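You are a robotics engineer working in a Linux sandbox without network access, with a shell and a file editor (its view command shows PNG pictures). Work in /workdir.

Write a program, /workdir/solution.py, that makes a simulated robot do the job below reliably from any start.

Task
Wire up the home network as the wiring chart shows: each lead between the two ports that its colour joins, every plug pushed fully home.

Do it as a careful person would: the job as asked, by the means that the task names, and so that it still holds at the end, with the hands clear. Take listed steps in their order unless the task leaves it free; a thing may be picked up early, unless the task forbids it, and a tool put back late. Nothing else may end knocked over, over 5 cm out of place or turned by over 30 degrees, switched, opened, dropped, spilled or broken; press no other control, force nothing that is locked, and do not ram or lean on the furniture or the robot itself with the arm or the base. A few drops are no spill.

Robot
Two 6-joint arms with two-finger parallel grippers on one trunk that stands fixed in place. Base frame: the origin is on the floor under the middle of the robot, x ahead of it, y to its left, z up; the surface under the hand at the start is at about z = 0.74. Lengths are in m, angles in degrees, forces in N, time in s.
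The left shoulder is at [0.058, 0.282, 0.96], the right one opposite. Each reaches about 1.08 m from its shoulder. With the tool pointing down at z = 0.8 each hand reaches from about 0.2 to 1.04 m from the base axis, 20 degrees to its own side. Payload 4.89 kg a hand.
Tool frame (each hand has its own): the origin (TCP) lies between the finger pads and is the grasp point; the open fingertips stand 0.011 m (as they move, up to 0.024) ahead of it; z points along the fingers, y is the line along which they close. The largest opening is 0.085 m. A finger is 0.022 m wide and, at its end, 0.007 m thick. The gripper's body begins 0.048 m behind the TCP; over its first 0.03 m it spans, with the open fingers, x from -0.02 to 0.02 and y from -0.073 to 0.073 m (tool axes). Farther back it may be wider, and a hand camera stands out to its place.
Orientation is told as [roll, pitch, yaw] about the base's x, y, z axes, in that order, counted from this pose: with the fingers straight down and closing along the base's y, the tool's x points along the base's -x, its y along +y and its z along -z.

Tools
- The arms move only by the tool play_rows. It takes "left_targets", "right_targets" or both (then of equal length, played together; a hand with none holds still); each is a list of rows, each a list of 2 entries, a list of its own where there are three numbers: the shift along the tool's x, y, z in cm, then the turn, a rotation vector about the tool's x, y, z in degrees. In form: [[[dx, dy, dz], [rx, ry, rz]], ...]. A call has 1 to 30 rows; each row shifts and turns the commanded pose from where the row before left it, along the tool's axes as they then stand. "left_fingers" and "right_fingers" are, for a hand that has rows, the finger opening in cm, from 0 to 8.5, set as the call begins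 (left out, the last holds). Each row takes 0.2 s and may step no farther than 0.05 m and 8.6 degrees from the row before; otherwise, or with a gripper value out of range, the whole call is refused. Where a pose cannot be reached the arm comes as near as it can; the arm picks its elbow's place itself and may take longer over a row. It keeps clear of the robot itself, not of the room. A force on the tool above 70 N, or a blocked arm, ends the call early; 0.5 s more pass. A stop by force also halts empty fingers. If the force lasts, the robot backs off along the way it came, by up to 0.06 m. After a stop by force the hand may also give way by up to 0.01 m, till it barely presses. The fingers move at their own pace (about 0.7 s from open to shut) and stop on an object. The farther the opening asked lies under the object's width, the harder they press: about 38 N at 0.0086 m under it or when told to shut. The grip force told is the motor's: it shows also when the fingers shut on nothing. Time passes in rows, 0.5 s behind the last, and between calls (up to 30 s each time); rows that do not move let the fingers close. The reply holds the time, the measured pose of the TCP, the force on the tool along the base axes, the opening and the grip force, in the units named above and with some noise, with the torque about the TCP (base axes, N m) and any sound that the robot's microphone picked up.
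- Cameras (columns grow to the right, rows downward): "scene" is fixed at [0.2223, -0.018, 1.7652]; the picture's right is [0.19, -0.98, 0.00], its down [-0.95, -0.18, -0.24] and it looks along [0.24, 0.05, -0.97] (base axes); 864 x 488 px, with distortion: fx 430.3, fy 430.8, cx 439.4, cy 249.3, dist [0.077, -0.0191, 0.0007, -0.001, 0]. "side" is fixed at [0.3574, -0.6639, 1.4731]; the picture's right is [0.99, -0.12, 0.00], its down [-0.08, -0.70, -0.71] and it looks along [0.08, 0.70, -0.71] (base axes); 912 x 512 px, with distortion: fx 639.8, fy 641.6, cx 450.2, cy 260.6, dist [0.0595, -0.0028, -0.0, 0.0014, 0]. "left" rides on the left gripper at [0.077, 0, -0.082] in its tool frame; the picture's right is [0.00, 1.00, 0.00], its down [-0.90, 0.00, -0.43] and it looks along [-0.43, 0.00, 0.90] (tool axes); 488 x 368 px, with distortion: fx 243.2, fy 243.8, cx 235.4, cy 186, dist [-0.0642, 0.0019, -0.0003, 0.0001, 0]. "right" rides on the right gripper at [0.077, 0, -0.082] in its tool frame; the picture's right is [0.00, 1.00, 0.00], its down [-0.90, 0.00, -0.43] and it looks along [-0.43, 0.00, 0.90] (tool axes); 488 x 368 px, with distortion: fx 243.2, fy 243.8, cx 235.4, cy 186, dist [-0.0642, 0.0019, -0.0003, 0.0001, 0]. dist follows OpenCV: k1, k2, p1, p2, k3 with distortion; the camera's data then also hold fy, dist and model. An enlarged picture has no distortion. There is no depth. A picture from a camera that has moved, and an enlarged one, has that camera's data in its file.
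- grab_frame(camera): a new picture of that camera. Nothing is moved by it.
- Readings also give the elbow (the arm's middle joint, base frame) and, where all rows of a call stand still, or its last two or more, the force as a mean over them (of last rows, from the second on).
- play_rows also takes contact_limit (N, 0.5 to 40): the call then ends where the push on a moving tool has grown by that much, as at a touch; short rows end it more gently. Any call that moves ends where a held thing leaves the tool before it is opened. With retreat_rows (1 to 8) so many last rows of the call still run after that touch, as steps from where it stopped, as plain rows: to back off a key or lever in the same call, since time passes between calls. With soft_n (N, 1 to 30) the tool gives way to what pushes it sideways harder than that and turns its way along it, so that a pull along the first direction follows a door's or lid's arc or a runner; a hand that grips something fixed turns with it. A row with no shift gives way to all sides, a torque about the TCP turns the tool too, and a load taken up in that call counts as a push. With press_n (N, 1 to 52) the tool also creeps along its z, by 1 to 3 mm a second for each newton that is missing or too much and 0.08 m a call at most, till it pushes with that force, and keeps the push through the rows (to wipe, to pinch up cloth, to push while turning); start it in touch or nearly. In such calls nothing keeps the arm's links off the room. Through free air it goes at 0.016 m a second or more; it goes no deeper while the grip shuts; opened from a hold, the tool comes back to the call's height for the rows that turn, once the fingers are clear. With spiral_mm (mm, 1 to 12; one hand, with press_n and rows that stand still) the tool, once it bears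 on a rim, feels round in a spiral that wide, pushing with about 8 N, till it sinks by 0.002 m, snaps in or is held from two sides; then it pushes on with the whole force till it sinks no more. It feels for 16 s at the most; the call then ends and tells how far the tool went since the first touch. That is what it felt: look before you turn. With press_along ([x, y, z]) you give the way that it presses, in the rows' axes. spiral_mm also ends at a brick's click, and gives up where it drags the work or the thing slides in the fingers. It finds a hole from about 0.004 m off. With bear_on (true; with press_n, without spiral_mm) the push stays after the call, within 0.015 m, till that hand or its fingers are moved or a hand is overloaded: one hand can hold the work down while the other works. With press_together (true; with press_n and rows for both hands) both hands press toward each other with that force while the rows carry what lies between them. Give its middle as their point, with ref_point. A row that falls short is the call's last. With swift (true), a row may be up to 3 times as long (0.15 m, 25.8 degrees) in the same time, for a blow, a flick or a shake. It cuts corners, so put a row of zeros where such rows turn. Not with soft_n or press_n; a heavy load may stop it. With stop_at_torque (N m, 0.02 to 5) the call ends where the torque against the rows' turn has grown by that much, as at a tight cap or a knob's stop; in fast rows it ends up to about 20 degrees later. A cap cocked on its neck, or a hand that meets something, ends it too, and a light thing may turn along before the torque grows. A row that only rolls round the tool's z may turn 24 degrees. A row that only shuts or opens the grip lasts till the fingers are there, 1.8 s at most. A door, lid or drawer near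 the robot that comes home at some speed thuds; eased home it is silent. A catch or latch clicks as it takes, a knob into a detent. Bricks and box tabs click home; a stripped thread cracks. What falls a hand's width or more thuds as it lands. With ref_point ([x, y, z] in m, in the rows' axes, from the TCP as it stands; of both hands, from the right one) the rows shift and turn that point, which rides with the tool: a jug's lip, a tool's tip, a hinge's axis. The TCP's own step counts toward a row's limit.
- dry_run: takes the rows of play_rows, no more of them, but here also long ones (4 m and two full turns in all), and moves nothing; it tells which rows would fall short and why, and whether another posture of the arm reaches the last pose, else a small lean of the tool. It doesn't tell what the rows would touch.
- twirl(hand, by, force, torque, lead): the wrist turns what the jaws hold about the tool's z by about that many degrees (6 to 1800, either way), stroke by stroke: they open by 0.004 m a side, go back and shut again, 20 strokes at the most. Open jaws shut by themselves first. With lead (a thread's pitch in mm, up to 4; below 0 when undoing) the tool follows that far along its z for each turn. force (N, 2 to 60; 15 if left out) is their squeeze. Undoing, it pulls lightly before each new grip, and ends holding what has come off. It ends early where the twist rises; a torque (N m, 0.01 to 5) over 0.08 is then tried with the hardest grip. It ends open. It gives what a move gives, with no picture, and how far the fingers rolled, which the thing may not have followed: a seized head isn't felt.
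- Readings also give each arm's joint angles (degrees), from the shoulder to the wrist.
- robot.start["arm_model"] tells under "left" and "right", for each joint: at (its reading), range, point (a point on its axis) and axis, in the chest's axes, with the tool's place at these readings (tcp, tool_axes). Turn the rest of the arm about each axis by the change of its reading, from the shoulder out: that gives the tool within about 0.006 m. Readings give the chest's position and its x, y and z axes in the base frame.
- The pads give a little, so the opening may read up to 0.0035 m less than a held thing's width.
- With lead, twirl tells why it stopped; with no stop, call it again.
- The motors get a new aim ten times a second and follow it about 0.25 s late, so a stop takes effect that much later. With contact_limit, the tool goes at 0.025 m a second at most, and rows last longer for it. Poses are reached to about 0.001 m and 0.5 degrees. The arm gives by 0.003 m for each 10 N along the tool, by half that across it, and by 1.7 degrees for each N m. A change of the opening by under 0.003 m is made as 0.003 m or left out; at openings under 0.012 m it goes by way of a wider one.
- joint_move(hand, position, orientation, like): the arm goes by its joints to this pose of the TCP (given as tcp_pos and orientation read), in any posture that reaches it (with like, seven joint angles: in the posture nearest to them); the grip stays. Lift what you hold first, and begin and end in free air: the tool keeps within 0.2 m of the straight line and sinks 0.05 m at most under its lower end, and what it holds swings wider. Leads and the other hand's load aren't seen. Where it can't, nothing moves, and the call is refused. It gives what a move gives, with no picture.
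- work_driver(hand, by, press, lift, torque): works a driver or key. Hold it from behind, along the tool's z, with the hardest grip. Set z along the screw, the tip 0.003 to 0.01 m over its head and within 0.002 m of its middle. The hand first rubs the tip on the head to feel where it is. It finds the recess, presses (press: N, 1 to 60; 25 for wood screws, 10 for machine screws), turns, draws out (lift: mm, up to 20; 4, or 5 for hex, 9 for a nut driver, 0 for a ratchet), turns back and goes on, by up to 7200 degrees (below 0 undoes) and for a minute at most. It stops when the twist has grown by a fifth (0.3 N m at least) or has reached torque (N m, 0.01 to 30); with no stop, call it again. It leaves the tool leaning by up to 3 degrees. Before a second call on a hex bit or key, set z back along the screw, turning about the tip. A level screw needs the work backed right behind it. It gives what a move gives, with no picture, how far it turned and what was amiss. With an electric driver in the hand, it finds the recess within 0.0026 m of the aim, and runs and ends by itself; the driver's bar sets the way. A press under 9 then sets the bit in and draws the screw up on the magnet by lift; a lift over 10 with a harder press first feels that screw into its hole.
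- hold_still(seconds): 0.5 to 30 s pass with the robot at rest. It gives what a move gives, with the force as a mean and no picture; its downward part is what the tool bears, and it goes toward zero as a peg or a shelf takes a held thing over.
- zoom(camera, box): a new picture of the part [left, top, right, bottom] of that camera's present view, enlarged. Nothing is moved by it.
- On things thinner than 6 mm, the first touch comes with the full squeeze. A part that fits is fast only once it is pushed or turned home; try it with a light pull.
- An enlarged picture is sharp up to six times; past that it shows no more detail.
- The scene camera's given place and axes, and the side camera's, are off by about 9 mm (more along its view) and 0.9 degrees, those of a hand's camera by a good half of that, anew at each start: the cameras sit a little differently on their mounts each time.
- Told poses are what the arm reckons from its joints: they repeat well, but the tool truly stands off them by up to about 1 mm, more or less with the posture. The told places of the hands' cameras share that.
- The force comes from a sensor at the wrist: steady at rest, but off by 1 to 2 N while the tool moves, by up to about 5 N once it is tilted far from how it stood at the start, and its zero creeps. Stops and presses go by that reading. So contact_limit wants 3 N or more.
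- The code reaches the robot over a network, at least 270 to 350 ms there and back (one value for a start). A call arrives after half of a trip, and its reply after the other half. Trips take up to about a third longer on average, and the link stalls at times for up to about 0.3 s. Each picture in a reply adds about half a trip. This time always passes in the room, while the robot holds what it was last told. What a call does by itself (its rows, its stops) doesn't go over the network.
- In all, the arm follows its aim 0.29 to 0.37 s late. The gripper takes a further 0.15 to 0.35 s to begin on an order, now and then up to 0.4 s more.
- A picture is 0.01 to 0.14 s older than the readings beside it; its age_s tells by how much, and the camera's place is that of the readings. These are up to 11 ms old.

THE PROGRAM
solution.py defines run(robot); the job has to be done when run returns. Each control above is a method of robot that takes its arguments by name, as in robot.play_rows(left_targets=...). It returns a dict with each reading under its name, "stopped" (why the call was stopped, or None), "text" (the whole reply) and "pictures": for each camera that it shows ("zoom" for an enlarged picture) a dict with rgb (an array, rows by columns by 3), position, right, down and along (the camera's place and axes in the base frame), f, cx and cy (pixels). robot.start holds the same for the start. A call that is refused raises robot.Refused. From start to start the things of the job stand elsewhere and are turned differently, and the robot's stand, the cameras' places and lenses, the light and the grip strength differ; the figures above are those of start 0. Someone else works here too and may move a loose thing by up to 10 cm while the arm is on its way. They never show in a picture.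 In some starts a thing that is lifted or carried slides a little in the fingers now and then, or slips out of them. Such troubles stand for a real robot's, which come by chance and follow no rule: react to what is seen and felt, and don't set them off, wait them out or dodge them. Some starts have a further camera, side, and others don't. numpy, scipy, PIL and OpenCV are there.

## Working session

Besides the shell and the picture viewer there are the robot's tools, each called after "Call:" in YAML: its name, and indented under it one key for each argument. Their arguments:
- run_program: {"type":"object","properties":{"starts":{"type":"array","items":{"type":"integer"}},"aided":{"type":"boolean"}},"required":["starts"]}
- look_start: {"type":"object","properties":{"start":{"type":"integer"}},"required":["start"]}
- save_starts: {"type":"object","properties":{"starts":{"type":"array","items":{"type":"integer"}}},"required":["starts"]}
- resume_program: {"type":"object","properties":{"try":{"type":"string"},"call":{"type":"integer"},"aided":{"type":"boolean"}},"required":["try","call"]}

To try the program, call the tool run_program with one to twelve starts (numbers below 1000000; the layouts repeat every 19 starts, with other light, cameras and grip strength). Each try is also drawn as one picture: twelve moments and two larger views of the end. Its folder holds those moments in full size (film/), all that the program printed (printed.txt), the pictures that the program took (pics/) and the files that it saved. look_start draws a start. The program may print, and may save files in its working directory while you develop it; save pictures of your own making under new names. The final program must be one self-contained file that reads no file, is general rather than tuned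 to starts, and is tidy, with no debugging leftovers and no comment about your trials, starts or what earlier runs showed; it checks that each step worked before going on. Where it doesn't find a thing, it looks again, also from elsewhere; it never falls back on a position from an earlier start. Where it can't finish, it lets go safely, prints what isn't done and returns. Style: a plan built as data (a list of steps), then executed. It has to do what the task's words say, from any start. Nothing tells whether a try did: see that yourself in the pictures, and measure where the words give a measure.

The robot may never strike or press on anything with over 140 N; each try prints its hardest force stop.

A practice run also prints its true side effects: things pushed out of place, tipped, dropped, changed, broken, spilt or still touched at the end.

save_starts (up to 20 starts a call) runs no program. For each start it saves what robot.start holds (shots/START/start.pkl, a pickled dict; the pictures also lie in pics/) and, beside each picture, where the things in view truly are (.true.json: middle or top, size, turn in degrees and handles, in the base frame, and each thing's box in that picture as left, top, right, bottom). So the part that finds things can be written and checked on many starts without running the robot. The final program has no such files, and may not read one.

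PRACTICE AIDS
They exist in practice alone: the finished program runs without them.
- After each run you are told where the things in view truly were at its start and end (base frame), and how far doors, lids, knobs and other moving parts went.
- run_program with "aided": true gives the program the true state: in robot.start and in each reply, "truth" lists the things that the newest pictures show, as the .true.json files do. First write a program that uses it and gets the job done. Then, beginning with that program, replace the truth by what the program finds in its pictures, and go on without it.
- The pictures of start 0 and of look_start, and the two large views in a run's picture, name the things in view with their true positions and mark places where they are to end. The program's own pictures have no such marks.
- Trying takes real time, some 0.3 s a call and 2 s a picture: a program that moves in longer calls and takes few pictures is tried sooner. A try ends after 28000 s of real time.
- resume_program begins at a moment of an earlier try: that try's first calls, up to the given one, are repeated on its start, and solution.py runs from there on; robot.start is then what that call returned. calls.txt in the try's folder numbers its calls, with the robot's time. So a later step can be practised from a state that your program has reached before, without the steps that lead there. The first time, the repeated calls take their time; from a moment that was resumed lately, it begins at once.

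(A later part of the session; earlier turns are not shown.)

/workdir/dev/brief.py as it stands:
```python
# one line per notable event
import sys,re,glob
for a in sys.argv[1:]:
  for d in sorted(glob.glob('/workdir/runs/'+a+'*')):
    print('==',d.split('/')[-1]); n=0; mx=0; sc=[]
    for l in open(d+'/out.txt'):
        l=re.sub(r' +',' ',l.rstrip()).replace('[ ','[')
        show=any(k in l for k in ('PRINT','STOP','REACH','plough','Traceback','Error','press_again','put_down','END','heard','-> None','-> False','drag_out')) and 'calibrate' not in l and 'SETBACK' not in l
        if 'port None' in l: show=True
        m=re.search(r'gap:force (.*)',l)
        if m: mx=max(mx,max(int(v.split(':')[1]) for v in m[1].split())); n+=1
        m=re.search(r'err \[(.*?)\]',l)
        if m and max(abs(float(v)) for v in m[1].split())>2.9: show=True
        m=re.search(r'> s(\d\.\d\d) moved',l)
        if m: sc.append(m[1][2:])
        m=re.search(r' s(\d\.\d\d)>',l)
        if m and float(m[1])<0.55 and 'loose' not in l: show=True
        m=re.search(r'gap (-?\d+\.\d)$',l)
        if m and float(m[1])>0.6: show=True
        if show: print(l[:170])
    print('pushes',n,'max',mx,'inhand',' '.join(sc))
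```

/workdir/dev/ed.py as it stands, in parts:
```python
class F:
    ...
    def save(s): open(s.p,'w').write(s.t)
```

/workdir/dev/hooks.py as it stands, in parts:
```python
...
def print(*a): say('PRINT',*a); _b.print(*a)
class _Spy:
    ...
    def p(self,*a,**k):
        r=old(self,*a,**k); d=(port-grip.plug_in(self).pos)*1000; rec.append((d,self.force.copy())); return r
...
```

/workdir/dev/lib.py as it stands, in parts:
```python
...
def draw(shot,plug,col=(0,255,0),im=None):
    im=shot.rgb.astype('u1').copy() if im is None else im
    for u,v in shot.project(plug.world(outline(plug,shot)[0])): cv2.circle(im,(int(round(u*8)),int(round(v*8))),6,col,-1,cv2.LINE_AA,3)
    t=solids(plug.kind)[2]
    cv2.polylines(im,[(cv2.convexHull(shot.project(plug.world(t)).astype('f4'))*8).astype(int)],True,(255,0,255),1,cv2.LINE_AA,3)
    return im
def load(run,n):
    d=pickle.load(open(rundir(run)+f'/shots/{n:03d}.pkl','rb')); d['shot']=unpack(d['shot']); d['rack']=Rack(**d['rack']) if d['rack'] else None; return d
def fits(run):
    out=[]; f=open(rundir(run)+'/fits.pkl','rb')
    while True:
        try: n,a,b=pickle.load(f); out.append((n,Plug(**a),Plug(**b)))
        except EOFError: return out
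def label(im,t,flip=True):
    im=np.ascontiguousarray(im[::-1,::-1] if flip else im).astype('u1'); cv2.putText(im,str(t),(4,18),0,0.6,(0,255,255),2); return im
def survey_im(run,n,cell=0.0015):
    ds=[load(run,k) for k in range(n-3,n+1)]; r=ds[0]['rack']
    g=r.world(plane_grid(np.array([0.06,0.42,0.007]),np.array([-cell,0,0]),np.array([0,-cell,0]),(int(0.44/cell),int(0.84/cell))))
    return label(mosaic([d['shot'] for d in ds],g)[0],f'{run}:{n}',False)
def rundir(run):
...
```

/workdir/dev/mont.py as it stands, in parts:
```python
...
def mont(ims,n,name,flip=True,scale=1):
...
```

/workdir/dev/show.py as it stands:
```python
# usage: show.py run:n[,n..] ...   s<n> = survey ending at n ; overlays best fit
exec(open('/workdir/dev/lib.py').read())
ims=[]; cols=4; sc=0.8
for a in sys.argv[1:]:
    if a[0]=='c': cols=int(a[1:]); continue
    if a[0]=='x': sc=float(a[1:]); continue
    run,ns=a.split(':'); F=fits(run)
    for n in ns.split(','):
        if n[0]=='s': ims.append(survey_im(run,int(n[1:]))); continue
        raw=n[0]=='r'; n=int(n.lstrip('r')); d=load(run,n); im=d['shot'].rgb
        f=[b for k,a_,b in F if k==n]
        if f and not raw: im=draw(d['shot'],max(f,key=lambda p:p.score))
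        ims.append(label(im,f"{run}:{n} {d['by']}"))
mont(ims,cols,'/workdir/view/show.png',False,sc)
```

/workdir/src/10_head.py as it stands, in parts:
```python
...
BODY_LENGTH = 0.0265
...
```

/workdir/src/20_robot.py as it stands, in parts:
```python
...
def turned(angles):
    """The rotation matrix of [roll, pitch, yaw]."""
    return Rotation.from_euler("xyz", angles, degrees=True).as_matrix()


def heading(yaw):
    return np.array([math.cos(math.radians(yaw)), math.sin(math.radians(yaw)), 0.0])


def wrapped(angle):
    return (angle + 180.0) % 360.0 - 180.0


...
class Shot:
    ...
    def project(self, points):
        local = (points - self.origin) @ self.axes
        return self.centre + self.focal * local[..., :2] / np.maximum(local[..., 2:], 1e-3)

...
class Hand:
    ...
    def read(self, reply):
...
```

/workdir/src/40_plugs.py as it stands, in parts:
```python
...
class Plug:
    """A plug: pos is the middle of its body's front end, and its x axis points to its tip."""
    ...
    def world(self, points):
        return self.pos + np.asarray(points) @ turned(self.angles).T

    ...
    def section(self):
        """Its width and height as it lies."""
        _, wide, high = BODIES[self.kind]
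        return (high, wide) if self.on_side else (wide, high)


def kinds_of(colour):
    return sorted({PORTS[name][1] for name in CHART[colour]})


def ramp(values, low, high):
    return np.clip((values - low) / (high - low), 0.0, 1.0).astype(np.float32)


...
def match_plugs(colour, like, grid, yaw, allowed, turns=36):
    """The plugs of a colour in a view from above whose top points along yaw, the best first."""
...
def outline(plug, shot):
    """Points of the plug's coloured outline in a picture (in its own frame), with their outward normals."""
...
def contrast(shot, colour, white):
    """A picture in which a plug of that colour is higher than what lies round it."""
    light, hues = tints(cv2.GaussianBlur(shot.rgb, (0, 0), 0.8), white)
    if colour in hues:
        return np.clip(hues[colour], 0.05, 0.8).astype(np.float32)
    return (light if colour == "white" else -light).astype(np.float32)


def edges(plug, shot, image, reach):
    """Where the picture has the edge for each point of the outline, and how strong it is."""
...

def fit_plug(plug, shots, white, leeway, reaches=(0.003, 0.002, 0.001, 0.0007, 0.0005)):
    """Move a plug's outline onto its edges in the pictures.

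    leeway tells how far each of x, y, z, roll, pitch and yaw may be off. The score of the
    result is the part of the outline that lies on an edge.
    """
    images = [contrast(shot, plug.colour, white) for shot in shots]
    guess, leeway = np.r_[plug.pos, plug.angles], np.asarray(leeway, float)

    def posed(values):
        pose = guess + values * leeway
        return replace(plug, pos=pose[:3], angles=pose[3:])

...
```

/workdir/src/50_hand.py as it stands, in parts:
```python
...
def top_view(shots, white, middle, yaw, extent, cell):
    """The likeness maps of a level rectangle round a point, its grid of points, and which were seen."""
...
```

```bash
cd /workdir; nproc; free -g | head -2; ls runs; python dev/brief.py 011; python dev/show.py 011/11:83,99,108,161,243 011/15:59,75,95,100,101,r100,r101 c4 x0.8
```

```text
2
               total        used        free      shared  buff/cache   available
Mem:               3           0           3           0           0           3
002_start0
003_start0
004_start0
005_start2
005_start3
006_start0
007_start0
008_start2
008_start9
009_start2
010_start0
010_start11
010_start9
011_start0
011_start11
011_start15
== 011_start0
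[122 c66 p30] drag_out left 0.1050 -> <blue lan [490.9 -277.8 746.5] [-0. -0. -56.4] s0.90>
[144 c76 p32] drag_out left 0.0720 -> <blue lan [523.7 -254.1 746.5] [0. -0. -55.6] s0.90>
[176 c91 p38] drag_out left 0.1050 -> <yellow lan [500.9 232. 746.5] [-0. 0. 94.2] s0.94>
[199 c101 p40] drag_out left 0.1050 -> <yellow lan [487.8 231.4 746.5] [-0. -0. 109.7] s0.87>
[222 c111 p42] drag_out left 0.0720 -> <yellow lan [588.8 208.5 746.5] [-0. 0. 93.9] s0.69>
[248 c121 p44] drag_out left 0.0720 -> <yellow lan [534.1 216.6 746.5] [0. 0. 100.2] s0.86>
[254 c125 p46] PRINT draw_out yellow: no plug where one seemed to lie
[289 c141 p52] drag_out left 0.0720 -> <yellow lan [527.1 223.1 746.5] [-0. 0. 107.8] s0.70>
[475 c226 p78] drag_out right 0.0977 -> <blue lan [495.7 -267.1 746. ] [-0. -0. -48.5] s0.93>
[496 c236 p80] drag_out right 0.1153 -> <blue lan [478.2 -270.8 746. ] [0. -0. -61.7] s0.73>
[501 c240 p82] plough 0.013
[933 c440 p134] REACH right hand out of reach, approached as far as the arm can: row 24 (row 24: the arm would meet the other arm; short by 0.021 m and 2.0 degrees)
[969 c452 p138] port None
[1047 c484 p147] port None
[1099 c519 p158] PRINT not done: []
[1106 c521 p158] END real 1382
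pushes 11 max 37 inhand 89 74 71 83 71 78 87 90 66 52
== 011_start11
[121 c66 p30] drag_out left 0.1050 -> <black barrel [541.4 272.3 746.1] [-0. -0. 80.3] s0.66>
[144 c76 p32] drag_out left 0.0720 -> <black barrel [576. 265.2 746.1] [-0. -0. 80.2] s0.64>
[180 c95 p40] drag_out left 0.1050 -> <blue lan [548.1 -208.2 746.6] [-0. -0. -111.7] s0.79>
[186 c99 p42] PRINT draw_out blue: no plug where one seemed to lie
[221 c115 p48] drag_out left 0.1050 -> <blue lan [544.4 -209. 746.6] [0. -0. -115.] s0.59>
[261 c131 p52] drag_out right 0.0720 -> <blue lan [581.8 -221.6 746.4] [0. -0. -112.2] s0.90>
[444 c215 p78] drag_out left 0.0953 -> <black barrel [549.5 269.1 746.1] [0. -0. 92.2] s0.66>
[468 c225 p80] drag_out left 0.1087 -> <black barrel [536. 269.4 746.1] [-0. -0. 94.4] s0.65>
[473 c229 p82] plough 0.013
[488 c236 p83] PRINT connect black, modem POWER: the plug has moved
[566 c279 p98] plough 0.013
[585 c287 p99] pick left -> <grip [14.28 0. -19.89] p1.3 roll0> w 0.012 z 28.9 s0.37 err [2.4 -9.5 -1.7] yaw 7.8 tilt 95
[599 c291 p100] check_grip left -> <grip [14.31 -0.07 -19.9 ] p1.3 roll0> s0.23 moved [0. -0.1 -0. ] [0. 0.1 -0. ] err [-10.6 -0.4 -1.7] yaw -0.0 tilt 96
[599 c291 p100] port None
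[618 c301 p100] STOP stopped in row 3 (left hand): the force on the tool passed its limit at 74 N (the readings are from after the stop); the commanded pose is now the me
[626 c308 p102] plug_in_port left black battery 12 V -> None
[626 c308 p102] PRINT connect black, battery 12 V: the plug did not stay in
[640 c318 p108] PRINT connect black, battery 12 V: no plug where one seemed to lie
[655 c328 p114] PRINT connect black, battery 12 V: no plug where one seemed to lie
[669 c338 p120] PRINT connect black, battery 12 V: no plug where one seemed to lie
[683 c348 p126] PRINT connect black, battery 12 V: no plug where one seemed to lie
[698 c358 p132] PRINT connect black, battery 12 V: no plug where one seemed to lie
[713 c368 p138] PRINT connect black, battery 12 V: no plug where one seemed to lie
[728 c378 p144] PRINT connect black, battery 12 V: no plug where one seemed to lie
[864 c431 p161] check_grip right -> None s0.11 moved [-0.2 -0. -0. ] [0. -0.1 -0. ] err [1.1 -0.4 -0.5] yaw 0.2 tilt 90
[864 c431 p161] insert right drive LAN -> False
[882 c437 p161] put_down right [0.5823 -0.2113 0.7471] -0.0286 -> None
[882 c437 p161] PRINT connect yellow, drive LAN: the plug was laid down for a new grip
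[884 c438 p161] heard thud
[988 c489 p178] port None
[1091 c541 p192] REACH right hand out of reach, approached as far as the arm can: row 12 (row 12: the arm would meet the other arm; short by 0.027 m and 5.0 degrees)
[1128 c553 p196] port None
[1260 c622 p219] PRINT connect black, battery 12 V: no plug where one seemed to lie
[1274 c632 p225] PRINT connect black, battery 12 V: no plug where one seemed to lie
[1288 c642 p231] PRINT connect black, battery 12 V: no plug where one seemed to lie
[1302 c652 p237] PRINT connect black, battery 12 V: no plug where one seemed to lie
[1316 c662 p243] examine left -> <black barrel [642.9 200.3 746.1] [0. 0. -39.3] s0.50> err [0.8 -1.6 -3.9] yaw -1.3 tilt 70
[1328 c667 p243] STOP stopped in row 3 (left hand): the force on the tool passed its limit at 70 N (the readings are from after the stop); the commanded pose is now the m
[1330 c668 p243] drag_out left 0.0720 -> <black barrel [583.3 200.4 746.1] [0. 0. -39.3] s0.50>
[1335 c672 p245] examine left <black barrel [583.3 200.4 746.1] [0. 0. -39.3] s0.50> SETBACK no plug where one seemed to lie
[1335 c672 p245] PRINT connect black, battery 12 V: no plug where one seemed to lie
[1349 c682 p251] PRINT connect black, battery 12 V: no plug where one seemed to lie
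[1363 c692 p257] PRINT connect black, battery 12 V: no plug where one seemed to lie
[1377 c702 p263] PRINT connect black, battery 12 V: no plug where one seemed to lie
[1384 c707 p265] PRINT not done: [('connect', 'black', 'battery 12 V')]
[1390 c709 p265] END real 1751
pushes 10 max 64 inhand 56 47 33 23 78 79 73 78 52 34
== 011_start15
[125 c66 p30] drag_out left 0.1050 -> <blue lan [589.3 -118.1 745.9] [-0. -0. -90.5] s0.95>
[148 c76 p32] drag_out left 0.0720 -> <blue lan [624. -118.1 745.9] [-0. -0. -90.4] s0.92>
[161 c85 p38] plough 0.013
[297 c149 p56] examine left -> <black barrel [621.7 272.2 745.4] [0. -0. 81.9] s0.51> err [0.7 1.1 -0.6] yaw -2.1 tilt 90
[313 c155 p56] drag_out left 0.1008 -> <black barrel [594. 272.2 745.4] [0. -0. 81.9] s0.51>
[319 c159 p58] plough 0.0
[337 c167 p59] pick left -> <grip [13.96 -0. -19.16] p0.1 roll0> w 0.0119 z 25.1 s0.41 err [0. 5.1 -0.6] yaw 0.8 tilt 90
[350 c171 p60] check_grip left -> None s0.14 moved [0.1 -0.2 0. ] [0. 0.2 0.2] err [4.9 -0.2 -0.6] yaw 0.3 tilt 90
[350 c171 p60] insert left modem POWER -> False
[372 c177 p60] put_down left [0.5426 0.3287 0.7464] -0.0647 -> None
[372 c177 p60] PRINT connect black, modem POWER: the plug was laid down for a new grip
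[447 c219 p75] examine left -> <black barrel [518.7 397.4 745.4] [0. -0. 69.8] s0.71> err [0.7 -1.7 -3.6] yaw -1.2 tilt 76
[447 c219 p75] plough 0.0
[467 c228 p76] pick left -> <grip [15.32 -0. -18.94] p0.0 roll0> w 0.0119 z 27.4 s0.73 err [0.8 -1.4 -3.6] yaw -1.4 tilt 76
[486 c232 p77] check_grip left -> <grip [15.63 0. -18.9 ] p0.1 roll0> s0.23 moved [0.3 0. 0. ] [-0. 0.1 -0. ] err [0.2 -0. -3.5] yaw -0.3 tilt 76
[646 c300 p95] check_grip right -> None s0.61 moved [0.5 -0.3 -0. ] [0.1 0.3 0.1] err [-0.3 0.2 0.1] yaw 0.3 tilt 83
[646 c300 p95] insert right drive LAN -> False
[664 c306 p95] put_down right [0.632 -0.2114 0.7464] 0.0294 -> None
[664 c306 p95] PRINT connect yellow, drive LAN: the plug was laid down for a new grip
[677 c316 p101] PRINT connect yellow, drive LAN: no plug where one seemed to lie
[692 c326 p107] PRINT connect yellow, drive LAN: no plug where one seemed to lie
[707 c336 p113] PRINT connect yellow, drive LAN: no plug where one seemed to lie
[722 c346 p119] PRINT connect yellow, drive LAN: no plug where one seemed to lie
[736 c356 p125] PRINT connect yellow, drive LAN: no plug where one seemed to lie
[751 c366 p131] PRINT connect yellow, drive LAN: no plug where one seemed to lie
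[766 c376 p137] PRINT connect yellow, drive LAN: no plug where one seemed to lie
[817 c396 p145] port None
[1080 c517 p179] PRINT connect yellow, drive LAN: no plug where one seemed to lie
[1095 c527 p185] PRINT connect yellow, drive LAN: no plug where one seemed to lie
[1110 c537 p191] PRINT connect yellow, drive LAN: no plug where one seemed to lie
[1124 c547 p197] PRINT connect yellow, drive LAN: no plug where one seemed to lie
[1139 c557 p203] PRINT connect yellow, drive LAN: no plug where one seemed to lie
[1154 c567 p209] PRINT connect yellow, drive LAN: no plug where one seemed to lie
[1169 c577 p215] PRINT connect yellow, drive LAN: no plug where one seemed to lie
[1184 c587 p221] PRINT connect yellow, drive LAN: no plug where one seemed to lie
[1216 c608 p230] PRINT not done: [('connect', 'yellow', 'drive LAN')]
[1223 c610 p230] END real 1628
pushes 9 max 45 inhand 61 63 24 23 54 63 77 75 55
```

View /workdir/view/show.png

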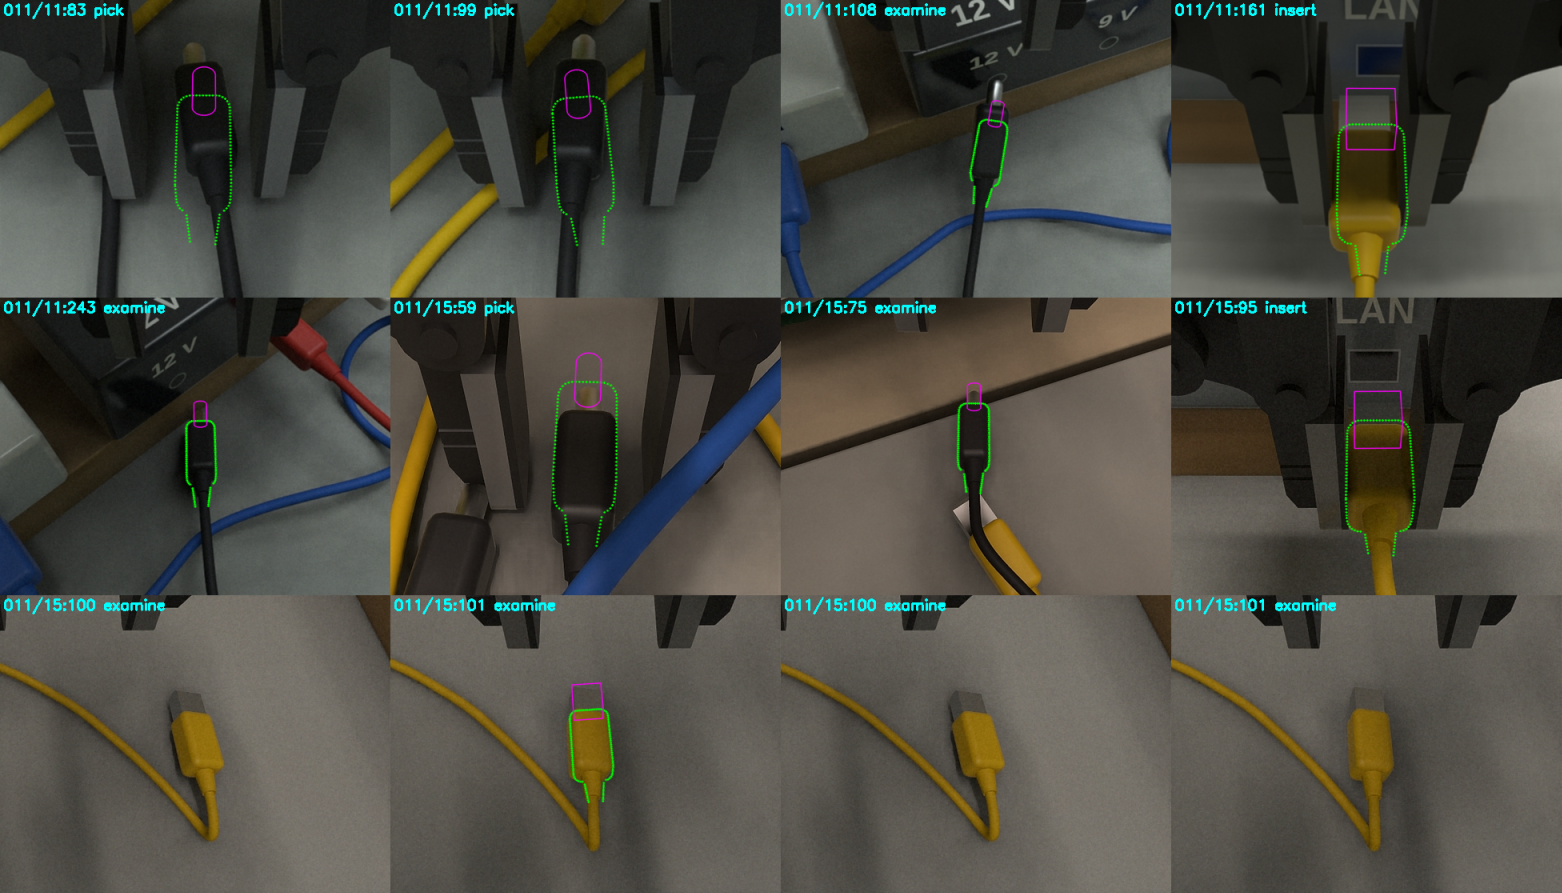

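```bash
cd /workdir; grep -A6 'c662 p243' runs/011_start11/out.txt | cut -c1-200; sed -n '663,669p' runs/011_start11/calls.txt | cut -c1-220; grep -B1 -A6 'c232 p77' runs/011_start15/out.txt | cut -c1-200 | tail -7; python - <<'E'
exec(open('/workdir/dev/lib.py').read())
d=load('011/11',243); print(d['truth'], d['rack'].origin)
E
```

```text
[ 1316 c662 p243] examine left -> <black barrel [642.9 200.3 746.1] [  0.    0.  -39.3] s0.50> err [ 0.8 -1.6 -3.9] yaw -1.3 tilt 70
[ 1326 c665 p243]      stop at [640.4 202.6 775.8] [-0.1  0.3  1.9] w 0.0
[ 1328 c667 p243]    STOP stopped in row 3 (left hand): the force on the tool passed its limit at 70 N (the readings are from after the stop); the commanded pose is now the mea
[ 1328 c667 p243]      stop at [636.8 202.6 775.9] [-1.1  0.4  1.4] w 0.0
[ 1330 c668 p243] drag_out left  0.0720 -> <black barrel [583.3 200.4 746.1] [  0.    0.  -39.3] s0.50> 
[ 1335 c672 p245] examine left <black barrel [583.3 200.4 746.1] [  0.    0.  -39.3] s0.50> SETBACK no plug where one seemed to lie
[ 1335 c672 p245] PRINT connect black, battery 12 V: no plug where one seemed to lie
663 1318.7 s play_rows
664 1323.0 s play_rows
665 1325.8 s play_rows
666 1327.0 s play_rows
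667 1328.3 s play_rows
668 1330.5 s play_rows
669 1332.8 s play_rows
[  486 c232 p77]    port [-0.  -0.5 -0.1]
[  507 c245 p77]    push dy,dz [-0.2 -0.3] [-1.5  2. ] gap:force 11.2:0 6.4:7 6.0:17 5.9:30 5.7:39 3.7:40 1.0:38 -1.1:34 -4.0:38 -4.1:45 -4.3:-3
[  511 c247 p77] insert left battery 12 V -> True 
[  513 c249 p78] plug_in_port left black battery 12 V -> <black barrel [694.2 198.7 785.4] [-0.  -0.   0.1] s0.79> gap 0.0
[  517 c254 p82] loose_plugs  yellow -> (<yellow lan [509.6 338.7 746.4] [  0.    0.  109.9] s0.99> <yellow lan [616.7 360.6 746.4] [ 0.   0.  99.9] s0.98>) 
[  526 c258 p84] examine left -> <yellow lan [616.  361.  745.9] [-0.  -0.  99.8] s0.97> err [ 0.7 -2.3 -0.1] yaw -0.2 tilt 90
[  537 c263 p85] pick left  -> <grip [ 15.13  -0.   -19.51] p-0.1 roll0> w 0.0149 z 26.0 s0.95 err [ 0.8 -2.  -0.1] yaw -0.5 tilt 90
[{'name': 'black plug', 'centre': [0.642, 0.202, 0.75], 'size': [0.012, 0.012, 0.046], 'yaw': -128.0, 'tilt': 70, 'foot_top_z': [0.737, 0.763]}, {'name': 'black plug', 'centre': [0.645, 0.327, 0.786], 'size': [0.012, 0.012, 0.046], 'yaw': -90.0, 'tilt': 90, 'foot_top_z': [0.78, 0.792]}, {'name': 'red plug', 'centre': [0.645, 0.155, 0.786], 'size': [0.012, 0.012, 0.046], 'yaw': -90.0, 'tilt': 90, 'foot_top_z': [0.78, 0.792]}, {'name': 'red plug', 'centre': [0.645, 0.035, 0.786], 'size': [0.012, 0.012, 0.046], 'yaw': -91.0, 'tilt': 91, 'foot_top_z': [0.779, 0.792]}, {'name': 'white plug', 'centre': [0.644, 0.11, 0.786], 'size': [0.017, 0.01, 0.045], 'yaw': -90.0, 'tilt': 90, 'foot_top_z': [0.781, 0.791]}, {'name': 'white plug', 'centre': [0.645, -0.17, 0.786], 'size': [0.012, 0.012, 0.046], 'yaw': -90.0, 'tilt': 90, 'foot_top_z': [0.78, 0.792]}, {'name': 'blue plug', 'centre': [0.646, 0.283, 0.786], 'size': [0.015, 0.013, 0.049], 'yaw': -90.0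, 'tilt': 90, 'foot_top_z': [0.779, 0.793]}, {'name': 'blue plug', 'centre': [0.646, -0.008, 0.786], 'size': [0.015, 0.013, 0.049], 'yaw': -90.0, 'tilt': 90, 'foot_top_z': [0.779, 0.793]}, {'name': 'yellow plug', 'centre': [0.646, -0.212, 0.786], 'size': [0.015, 0.013, 0.049], 'yaw': -90.0, 'tilt': 90, 'foot_top_z': [0.779, 0.793]}, {'name': 'yellow plug', 'centre': [0.646, -0.052, 0.786], 'size': [0.015, 0.013, 0.049], 'yaw': -90.0, 'tilt': 90, 'foot_top_z': [0.779, 0.793]}] [0.6574 0.0587 0.7401]
```

```bash
cd /workdir; cp -r src src_011; python - <<'E'
from dev.ed import F
f=F('src/40_plugs.py')
f.cut('def fit_plug(',None,'''def posed(plug, moves):
    """The front end and angles of a plug shifted (ahead, aside, up) and turned about its middle."""
    angles = plug.angles + moves[..., 3:]
    middle = plug.middle + moves[..., :3] @ turned([0.0, 0.0, plug.angles[2]]).T
    return middle + BODY_LENGTH / 2 * turned(angles)[..., 0], angles


def search_poses(plug, shots, images, leeway):
    """Try thousands of poses round a plug's, closing in on that whose outline best lies on edges."""
    random = np.random.default_rng(0)
    outlines = [tuple(part[::2] for part in outline(plug, shot)) for shot in shots]
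    trials = np.r_[np.zeros((1, 6)), random.uniform(-2.2, 2.2, (5999, 6))]
    for blur in (0.0011, 0.0008, 0.0005, 0.0003):
        pos, angles = posed(plug, trials * leeway)
        frames, merits = turned(angles).transpose(0, 2, 1), []
        for shot, image, (points, normals) in zip(shots, images, outlines):
            spread = blur * shot.focal / np.linalg.norm(plug.middle - shot.origin)
            smooth = cv2.GaussianBlur(image, (0, 0), 0.6 * spread)
            pixels = shot.project(pos[:, None] + points @ frames)
            inner, outer = (cv2.remap(smooth, (pixels + way * spread * normals).astype(np.float32), None, cv2.INTER_LINEAR,
                                      borderMode=cv2.BORDER_REPLICATE) for way in (-1.5, 1.5))
            merits.append(np.tanh((inner - outer) / 0.25))
        merit = np.concatenate(merits, axis=1).mean(axis=1) - 0.004 * (trials ** 2).sum(axis=1)
        best = trials[np.argsort(-merit)[:30]]
        scatter = np.minimum(blur * np.array([1.0, 1.0, 1.0, 5000.0, 4000.0, 3000.0]) / leeway, 0.7)
        trials = np.r_[best, np.repeat(best, 60, axis=0) + scatter * random.normal(size=(1800, 6))]
    return best[0]


def fit_plug(plug, shots, white, leeway):
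    """Move a plug's outline onto its edges in the pictures.

    leeway tells how far it may be off ahead, aside and up, and in roll, pitch and yaw.
    The score of the result is the part of the outline that lies on an edge.
    """
    if min(len(outline(plug, shot)[0]) for shot in shots) < 20:
        return replace(plug, score=0.0)
    images, leeway = [contrast(shot, plug.colour, white) for shot in shots], np.asarray(leeway, float)

    def moved(values):
        pos, angles = posed(plug, values * leeway)
        return replace(plug, pos=pos, angles=angles)

    def misses(values, found):
        trial = moved(values)
        return np.concatenate([((shot.project(trial.world(points)) - targets) * normals).sum(axis=1) * pixel
                               for shot, (points, normals, targets, _, pixel) in zip(shots, found)])

    values = search_poses(plug, shots, images, leeway)
    for reach in (0.0015, 0.001, 0.0007, 0.0005):
        found = [edges(moved(values), shot, image, reach) for shot, image in zip(shots, images)]
        strength = np.concatenate([item[3] for item in found])
        if len(strength) < 20:
            return replace(plug, score=0.0)
        for _ in range(4):
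            miss = misses(values, found)
            slopes = np.array([misses(values + 1e-3 * unit, found) - miss for unit in np.eye(6)]).T / 1e-3
            weights = strength / (1.0 + (miss / (0.3 * reach)) ** 2) ** 2 / (0.0004 + 0.5 * reach) ** 2
            values -= np.linalg.solve(slopes.T @ (slopes * weights[:, None]) + np.eye(6), slopes.T @ (weights * miss) + values)
    return replace(moved(values), score=float(np.mean(strength * (np.abs(misses(values, found)) < 0.0003))))
''')
f.save()
E
cat >> dev/lib.py <<'E'
def cases(runs,by):
    """(run,n,first guess,last fit) of every logged picture taken by that function"""
    for run in runs:
        F=fits(run); ns=sorted({n for n,_,_ in F})
        for n in ns:
            d=load(run,n)
            if d['by']==by:
                f=[(a,b) for k,a,b in F if k==n]
                yield run,n,d,f
def terr(p,truth):
    c=[d for d in truth if d['name'].startswith(p.colour)]
    if not c: return np.full(5,np.nan)
    ahead={'lan':0.0115,'barrel':0.0133,'usb':0.0135}[p.kind]
    m=p.world([-ahead,0,0]); d=min(c,key=lambda d:np.linalg.norm(np.array(d['centre'])-m))
    e=(m-np.array(d['centre']))@turned([0,0,p.angles[2]])*1000
    return np.r_[e,p.angles[1]-(90-d['tilt']),wrapped(p.angles[2]-d['yaw']-90)]
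E
cat > dev/t_exam.py <<'E'
exec(open('/workdir/dev/lib.py').read())
np.set_printoptions(precision=1)
R=sys.argv[1:]; E=[]; t0=time.time()
for run,n,d,f in cases(R,'examine'):
    shots=[load(run,n-1)['shot'],d['shot']]; col=f[0][0].colour; yaw=d['angles'][2]; rack=d['rack']
    like,grid,seen=top_view(shots[1:],d['white'],d['target'],yaw,(0.13,0.13),0.001)
    near=seen&(np.linalg.norm(grid-d['target'],axis=-1)<0.02)
    out=[]
    for match in match_plugs(col,like[col],grid,yaw,near)[:2]:
        for kind in kinds_of(col):
            for roll in (0.0,) if kind=='barrel' else (0.0,90.0):
                g=replace(match,kind=kind,angles=match.angles+[roll,0,0]); g.pos=np.r_[g.pos[:2],rack.origin[2]+g.section[1]/2+0.003]
                fit=fit_plug(g,shots,d['white'],[0.004,0.003,0.004,10,11,6]); out.append(replace(fit,score=fit.score-0.0005*roll))
        if max(p.score for p in out)>0.75: break
    b=max(out,key=lambda p:p.score); e=terr(b,d['truth']); old=max(p.score for _,p in f); E.append(np.r_[e,b.score,old])
    if b.score<0.6 or abs(e[3])>4 or abs(e[2])>2.5 or abs(b.angles[1])>4.5 or abs(b.angles[0])>12 or np.abs(e[:2]).max()>3: print(run,n,col,b.kind,f's{b.score:.2f} old {old:.2f}',b.angles,'err',e)
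E=np.array(E); np.set_printoptions(precision=2); print(len(E),'mean',np.nanmean(E,0),'sd',np.nanstd(E,0),(time.time()-t0)/len(E))
E
python dev/t_exam.py 009 010/9 011/0 011/11 011/15
```

```text
010/9 92 black barrel s0.73 old 0.72 [ -5.9   4.4 115. ] err [-1.3 -0.1  0.9  4.4 -2. ]
011/0 42 yellow lan s0.73 old 0.69 [ 2.4 -2.8 93.9] err [-0.6  0.5  3.1 -2.8 -0.1]
011/0 109 black barrel s0.56 old 0.57 [-0.1  0.4 58.5] err [-0.9  0.7  2.   0.4  0.5]
011/11 108 black barrel s0.44 old 0.28 [ -7.2  -3.  -28.6] err [  6.6   0.1 -21.5  27.   -5.6]
011/11 114 black barrel s0.39 old 0.24 [  9.8  -8.7 -21.5] err [  2.9   6.2 -19.8  21.3   1.5]
011/11 120 black barrel s0.36 old 0.22 [ -6.   -3.1 -29.3] err [  7.4  -0.5 -20.9  26.9  -6.3]
011/11 126 black barrel s0.28 old 0.19 [  -3.6    6.1 -176.6] err [  -7.9    1.8  -30.9    6.1 -176.6]
011/11 132 black barrel s0.40 old 0.23 [ -7.4  -5.3 -27.2] err [  8.    1.  -24.1  24.7  -4.2]
011/11 138 black barrel s0.41 old 0.23 [ -8.   -2.7 -29.2] err [  6.8  -0.4 -21.3  27.3  -6.2]
011/11 144 black barrel s0.43 old 0.23 [ -8.1  -2.8 -28.5] err [  6.8  -0.2 -21.2  27.2  -5.5]
011/11 219 black barrel s0.68 old 0.24 [  1.9  19.8 -37.5] err [ 1.5 -0.9 -1.1 -0.2  0.5]
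011/11 225 black barrel s0.51 old 0.37 [ -0.7   3.6 -43.9] err [  1.4   0.1  -3.2 -16.4  -5.9]
011/11 231 black barrel s0.44 old 0.28 [  2.9   7.6 -37.2] err [  0.   -0.7  -0.3 -12.4   0.8]
011/11 237 black barrel s0.66 old 0.22 [  0.3  20.  -37.8] err [ 1.5 -0.9 -1.   0.   0.2]
011/11 243 black barrel s0.52 old 0.50 [ -1.4   2.1 -44.2] err [  2.1   0.5  -4.4 -17.9  -6.2]
011/11 251 black barrel s0.47 old 0.28 [  4.1   7.9 -36. ] err [ 0.  -1.  -0.8 -8.1  1. ]
011/11 257 black barrel s0.47 old 0.38 [ -1.9  -0.1 -41.6] err [  3.7   1.1  -9.2 -16.1  -4.6]
011/11 263 black barrel s0.75 old 0.26 [  1.5  16.6 -36.4] err [ 0.9 -1.  -1.4  0.6  0.6]
011/15 75 black barrel s0.82 old 0.71 [-0.4 13.4 70.4] err [-1.6 -1.3 -1.5 -0.6 -0.6]
011/15 93 yellow lan s0.89 old 0.76 [ -2.3   9.8 116.3] err [ 0.4 -0.3  0.8 -4.2  0.3]
011/15 101 yellow lan s0.86 old 0.36 [13.8  8.3 83.4] err [ 0.6 -0.8 -1.  -2.7  3.4]
011/15 107 yellow lan s0.89 old 0.33 [14.5  7.7 83.2] err [ 1.1 -0.7 -1.9 -3.3  3.2]
011/15 113 yellow lan s0.90 old 0.34 [14.   8.1 83.1] err [ 0.9 -0.6 -1.4 -2.9  3.1]
011/15 119 yellow lan s0.91 old 0.34 [14.4  8.6 83.4] err [ 0.9 -0.5 -1.2 -2.4  3.4]
011/15 125 yellow lan s0.90 old 0.35 [14.3  7.7 83.3] err [ 0.9 -0.7 -1.8 -3.3  3.3]
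011/15 131 yellow lan s0.91 old 0.33 [13.9  7.9 83.3] err [ 1.  -0.7 -1.5 -3.1  3.3]
011/15 137 yellow lan s0.91 old 0.35 [14.1  7.9 83.2] err [ 1.  -0.7 -1.4 -3.1  3.2]
011/15 179 yellow lan s0.86 old 0.31 [13.8  8.2 83.1] err [ 0.9 -0.7 -1.  -2.8  3.1]
011/15 185 yellow lan s0.93 old 0.36 [13.7  7.8 83.1] err [ 1.1 -0.8 -1.4 -3.2  3.1]
011/15 191 yellow lan s0.95 old 0.33 [13.1  8.7 83.2] err [ 0.7 -0.6 -0.4 -2.3  3.2]
011/15 197 yellow lan s0.93 old 0.32 [14.3  8.4 83.3] err [ 0.9 -0.7 -1.4 -2.6  3.3]
011/15 203 yellow lan s0.93 old 0.32 [13.5  8.8 83.2] err [ 0.8 -0.5 -0.6 -2.2  3.2]
011/15 209 yellow lan s0.90 old 0.33 [14.2  7.7 83.3] err [ 1.  -0.6 -1.4 -3.3  3.3]
011/15 215 yellow lan s0.88 old 0.34 [14.   7.7 83.4] err [ 1.2 -0.7 -1.7 -3.3  3.4]
011/15 221 yellow lan s0.83 old 0.35 [13.7  7.9 83.4] err [ 0.8 -0.7 -1.4 -3.1  3.4]
110 mean [ 0.32  0.2  -1.91  0.63  0.14  0.81  0.71] sd [ 1.94  1.03  5.69  6.95 24.1   0.16  0.26] 0.3105582345615734
```

```bash
cd /workdir; cat > dev/t2.py <<'E'
exec(open('/workdir/dev/lib.py').read())
np.set_printoptions(precision=1)
def true_plug(col,kind,d):
    t=min([t for t in d['truth'] if t['name'].startswith(col)],key=lambda t:np.linalg.norm(np.array(t['centre'])-d['target']))
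    ang=np.array([0,90-t['tilt'],t['yaw']+90.]); ahead={'lan':0.0115,'barrel':0.0133,'usb':0.0135}[kind]
    return Plug(col,kind,np.array(t['centre'])+ahead*turned(ang)[:,0],ang)
ims=[]
for n in (108,126,225,243,257):
    d=load('011/11',n); shots=[load('011/11',n-1)['shot'],d['shot']]
    p=true_plug('black','barrel',d); fit=fit_plug(p,shots,d['white'],[0.001,0.001,0.001,3,2,2]); print(n,p.middle*1000,p.angles,fit.score,d['target']*1000)
    for s in shots:
        u,v=s.project(fit.middle).astype(int); im=draw(replace(s,rgb=np.clip(s.rgb*2,0,255)),fit)
        ims.append(label(cv2.resize(cv2.getRectSubPix(im,(200,200),(int(u),int(v))),None,fx=1.5,fy=1.5),n))
mont(ims[::2]+ims[1::2],5,'/workdir/view/show.png',False,1)
E
python dev/t2.py
```

```text
108 [641. 209. 774.] [  0. -30. -23.] 0.27725493907928467 [647.5 210.7 747.1]
126 [645.1 327.  786. ] [0. 0. 0.] 0.7657114863395691 [654.5 332.7 747.1]
225 [642. 202. 750.] [  0.  20. -38.] 0.7351674437522888 [642.5 201.7 747.1]
243 [642. 202. 750.] [  0.  20. -38.] 0.6206749677658081 [643.5 201.7 747.1]
257 [642. 202. 750.] [  0.  16. -37.] 0.5442443490028381 [641.5 202.7 747.1]
```

View /workdir/view/show.png

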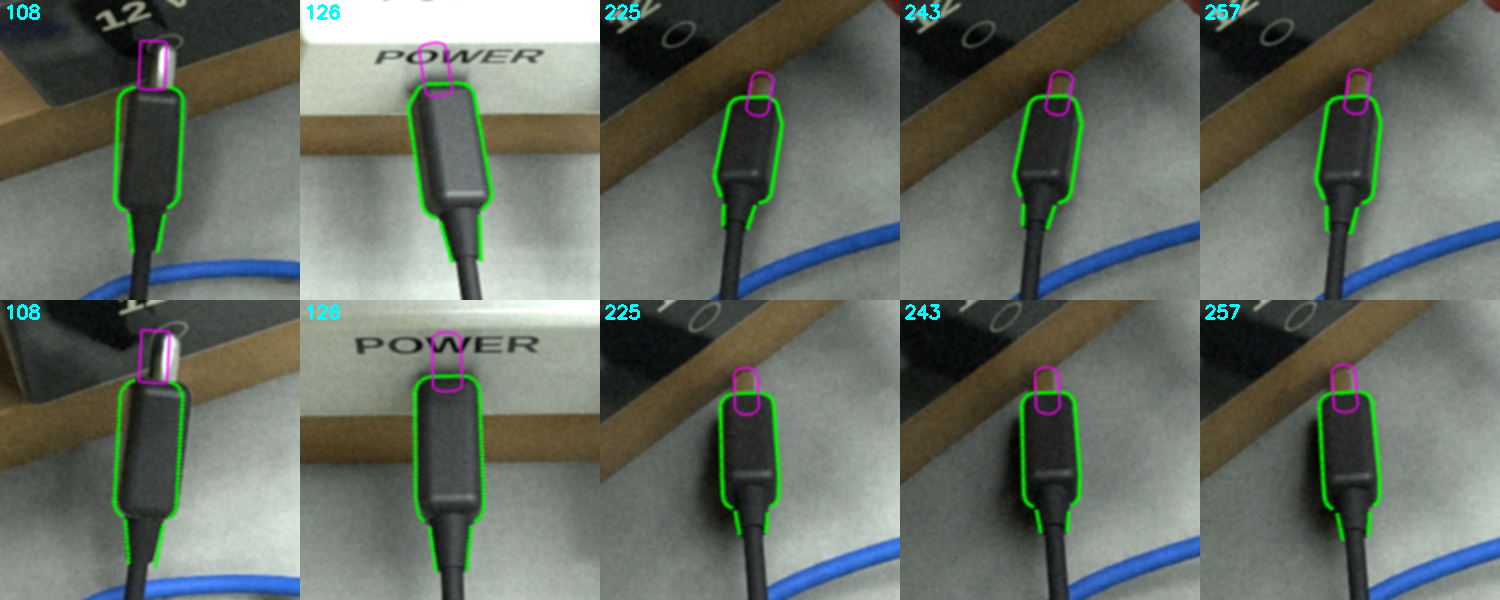

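```bash
cd /workdir; python - <<'E'
from dev.ed import F
f=F('src/40_plugs.py')
f.cut('def search_poses(','def fit_plug(','''def edge_maps(image, normals):
    """For eight directions, how sharply the picture falls along each; and the nearest one for each normal."""
    slopes = np.stack([cv2.Sobel(image, cv2.CV_32F, 1, 0), cv2.Sobel(image, cv2.CV_32F, 0, 1)], axis=-1) / 8.0
    size = np.linalg.norm(slopes, axis=-1) + 1e-6
    falls = [-slopes @ heading(45.0 * k)[:2] for k in range(8)]
    which = np.round(np.arctan2(normals[:, 1], normals[:, 0]) / (math.pi / 4)).astype(int) % 8
    return [ramp(fall, 0.015, 0.07) * ramp(fall / size, 0.6, 0.85) for fall in falls], which


def search_poses(plug, shots, images, leeway):
    """Try thousands of poses round a plug's, closing in on that whose outline best lies on edges."""
    random = np.random.default_rng(0)
    outlines = [[part[::2] for part in outline(plug, shot)] for shot in shots]
    maps = [edge_maps(image, normals) for image, (_, normals) in zip(images, outlines)]
    trials = np.r_[np.zeros((1, 6)), random.uniform(-2.2, 2.2, (N0, 6))]
    for blur, kept in STAGES:
        pos, angles = posed(plug, trials * leeway)
        frames, merits = turned(angles).transpose(0, 2, 1), []
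        for shot, (points, _), (falls, which) in zip(shots, outlines, maps):
            spread = blur * shot.focal / np.linalg.norm(plug.middle - shot.origin)
            disc = cv2.getStructuringElement(cv2.MORPH_ELLIPSE, (2 * int(DIL * spread) + 1,) * 2)
            pixels = shot.project(pos[:, None] + points @ frames).astype(np.float32)
            for k in np.unique(which):
                near = cv2.GaussianBlur(cv2.dilate(falls[k], disc), (0, 0), 0.6 * spread)
                merits.append(cv2.remap(near, pixels[:, which == k], None, cv2.INTER_LINEAR))
        merit = np.concatenate(merits, axis=1).mean(axis=1) - 0.003 * (trials ** 2).sum(axis=1)
        best = trials[np.argsort(-merit)[:kept]]
        scatter = np.minimum(0.8 * blur * np.array([1.0, 1.0, 1.0, 5000.0, 4000.0, 3000.0]) / leeway, 0.7)
        trials = np.r_[best, np.repeat(best, 6000 // kept, axis=0) + scatter * random.normal(size=(6000, 6))]
    return best[0]

N0=20000; DIL=0.8
STAGES=((0.0012, 400), (0.0009, 200), (0.0006, 100), (0.0004, 30), (0.0002, 1))

''')
f.save()
E
python dev/t_exam.py 011/11 011/0 | grep -v ' 1[0-4][0-9] black'
```

```text
011/11 219 black barrel s0.68 old 0.24 [  1.7  19.8 -37.5] err [ 1.5 -0.9 -1.1 -0.2  0.5]
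011/11 225 black barrel s0.74 old 0.37 [  0.6  18.4 -37.8] err [ 1.4 -0.6 -1.3 -1.6  0.2]
011/11 231 black barrel s0.66 old 0.28 [  2.5  19.9 -37.6] err [ 1.2 -0.9 -1.  -0.1  0.4]
011/11 237 black barrel s0.66 old 0.22 [  0.3  20.  -37.8] err [ 1.5 -0.9 -1.  -0.   0.2]
011/11 243 black barrel s0.74 old 0.50 [  1.   18.4 -38.1] err [ 1.8 -0.6 -1.6 -1.6 -0.1]
011/11 251 black barrel s0.71 old 0.28 [  1.1  16.9 -36.5] err [ 1.  -1.2 -1.5  0.9  0.5]
011/11 257 black barrel s0.76 old 0.38 [  0.4  16.3 -36.6] err [ 1.5 -1.  -2.8  0.3  0.4]
011/11 263 black barrel s0.75 old 0.26 [  1.5  16.4 -36.5] err [ 1.  -1.  -1.5  0.4  0.5]
011/0 42 yellow lan s0.70 old 0.69 [ 2.  -3.5 93.8] err [-0.8  0.5  3.4 -3.5 -0.2]
57 mean [ 0.42  0.4  -2.87  3.02 -3.29  0.78  0.72] sd [ 2.21  1.31  7.28  8.02 23.2   0.17  0.28] 0.976033139647099
```

```bash
cd /workdir; cat > dev/t_hand.py <<'E'
exec(open('/workdir/dev/lib.py').read())
np.set_printoptions(precision=1,sign=' ')
by=sys.argv[1]; lee=eval(sys.argv[2]); R=sys.argv[3:]; E=[]; O=[]; t0=time.time(); ims=[]
for run,n,d,f in cases(R,by):
    g,o=f[0]; b=fit_plug(g,[d['shot']],d['white'],lee); e=terr(b,d['truth']); eo=terr(o,d['truth']); E.append(np.r_[e,b.score]); O.append(np.r_[eo,o.score])
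    if b.score<0.5 or abs(e[3])>3.5 or abs(e[2])>1.5 or abs(e[0])>2.5 or np.abs(e-eo)[:3].max()>1.5:
        print(run,n,b.colour,b.kind,f's{b.score:.2f} old {o.score:.2f}','err',e,'old',eo); ims.append(label(draw(replace(d['shot'],rgb=np.clip(d['shot'].rgb*1.6,0,255)),b),f'{run}:{n}'))
np.set_printoptions(precision=2); print(len(E),'median',np.nanmedian(E,0),'sd',np.nanstd(E,0),'old sd',np.nanstd(O,0),(time.time()-t0)/len(E))
if ims: mont(ims[:15],5,'/workdir/view/show.png',False,0.65)
E
python dev/t_hand.py pick "[0.005,0.002,0.001,4,4,5]" 009 010/9 011/0 011/11 011/15; python dev/t_hand.py insert "[0.004,0.0007,0.0015,1,5,1]" 009 010/9 011/0 011/11 011/15
```

```text
010/9 57 blue lan s1.00 old 1.00 err [-0.6  2.1 -1.6 -1.1 -0.5] old [-0.7  2.  -1.5 -1.4 -0.8]
010/9 93 black barrel s0.64 old 0.63 err [-3.1  0.9  0.5  4.3 -0.6] old [-3.3  0.4  0.8  3.5 -1.7]
010/9 102 black barrel s1.00 old 1.00 err [ 1.4  0.1 -1.5 -0.5  0.3] old [ 1.4  0.1 -1.5  0.   0.3]
011/11 83 black barrel s0.82 old 0.28 err [-1.  -0.3  0.2  0.6 -1.2] old [-10.9  -0.1   0.1  -0.   -8.3]
011/11 99 black barrel s0.56 old 0.37 err [ 0.   0.2 -1.4  6.   1.5] old [-9.8 -0.2 -1.7  6.4  7.8]
011/15 59 black barrel s0.91 old 0.41 err [-1.9  0.1 -1.2  0.5  0.1] old [ 5.1  0.1 -0.6 -0.   0.8]
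011/15 76 black barrel s0.74 old 0.73 err [ -1.   -1.2  -3.6 -13.5  -1.3] old [ -1.   -1.2  -3.6 -14.   -1.4]
011/15 94 yellow lan s0.70 old 0.64 err [ 0.3 -0.6  0.3 -6.6  0.1] old [-0.2 -0.7  0.6 -8.5 -0.4]
54 median [-0.45  0.48 -0.06 -0.57  0.02  1.  ] sd [  0.9    0.93   0.78   2.38  24.26   0.11] old sd [  2.22   0.93   0.75   2.49  24.28   0.17] 0.32825782122435393
010/9 67 blue lan s0.59 old 0.66 err [ 1.2  1.3 -1.8 -0.5  0.4] old [ 1.2  1.2 -1.8  0.2  0.1]
010/9 85 red barrel s0.64 old 0.59 err [ 0.7  1.1 -1.8 -2.2 -0.4] old [ 0.5  1.  -1.6 -1.5 -0.8]
010/9 103 black barrel s0.50 old 0.50 err [ 0.2  0.2 -2.   0.3 -0.3] old [ 0.3  0.2 -2.1 -0.2 -0.6]
010/9 112 white barrel s0.41 old 0.20 err [ 1.   1.1 -0.8 -0.3 -0.4] old [-0.7  0.6 -0.6  0.4 -0.1]
011/11 91 black barrel s0.40 old 0.33 err [-0.6 -1.2  0.2 -0.1  0.5] old [-0.6 -0.7  0.2  0.1  0.5]
011/11 100 black barrel s0.37 old 0.23 err [ 0.4 -1.2 -0.3  4.7  0.6] old [-10.6  -0.4  -1.7   5.8  -0. ]
011/11 161 yellow lan s0.82 old 0.11 err [-0.8  1.1 -0.4 -1.  -0.1] old [ 1.1 -0.4 -0.5 -0.2  0.2]
011/11 205 white barrel s0.46 old 0.34 err [ 0.6  0.8 -0.8 -0.  -0.5] old [ 0.7 -0.  -0.9 -0.5 -0.3]
011/15 60 black barrel s0.64 old 0.14 err [-0.2 -0.8 -1.3  0.4  0.7] old [ 4.9 -0.2 -0.6  0.2  0.3]
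011/15 68 black barrel s0.45 old 0.24 err [-0.5 -1.3 -1.2  0.5  0.1] old [-0.6 -0.4 -1.2  0.2 -0.1]
011/15 77 black barrel s0.47 old 0.23 err [  0.2  -1.   -3.3 -13.8  -0.3] old [  0.2  -0.   -3.5 -14.1  -0.3]
52 median [-0.26  0.44 -0.39 -0.39 -0.19  0.71] sd [  0.87   0.81   0.75   2.26  24.7    0.14] old sd [  1.81   0.58   0.8    2.44  24.68   0.2 ] 0.32197797756928664
```

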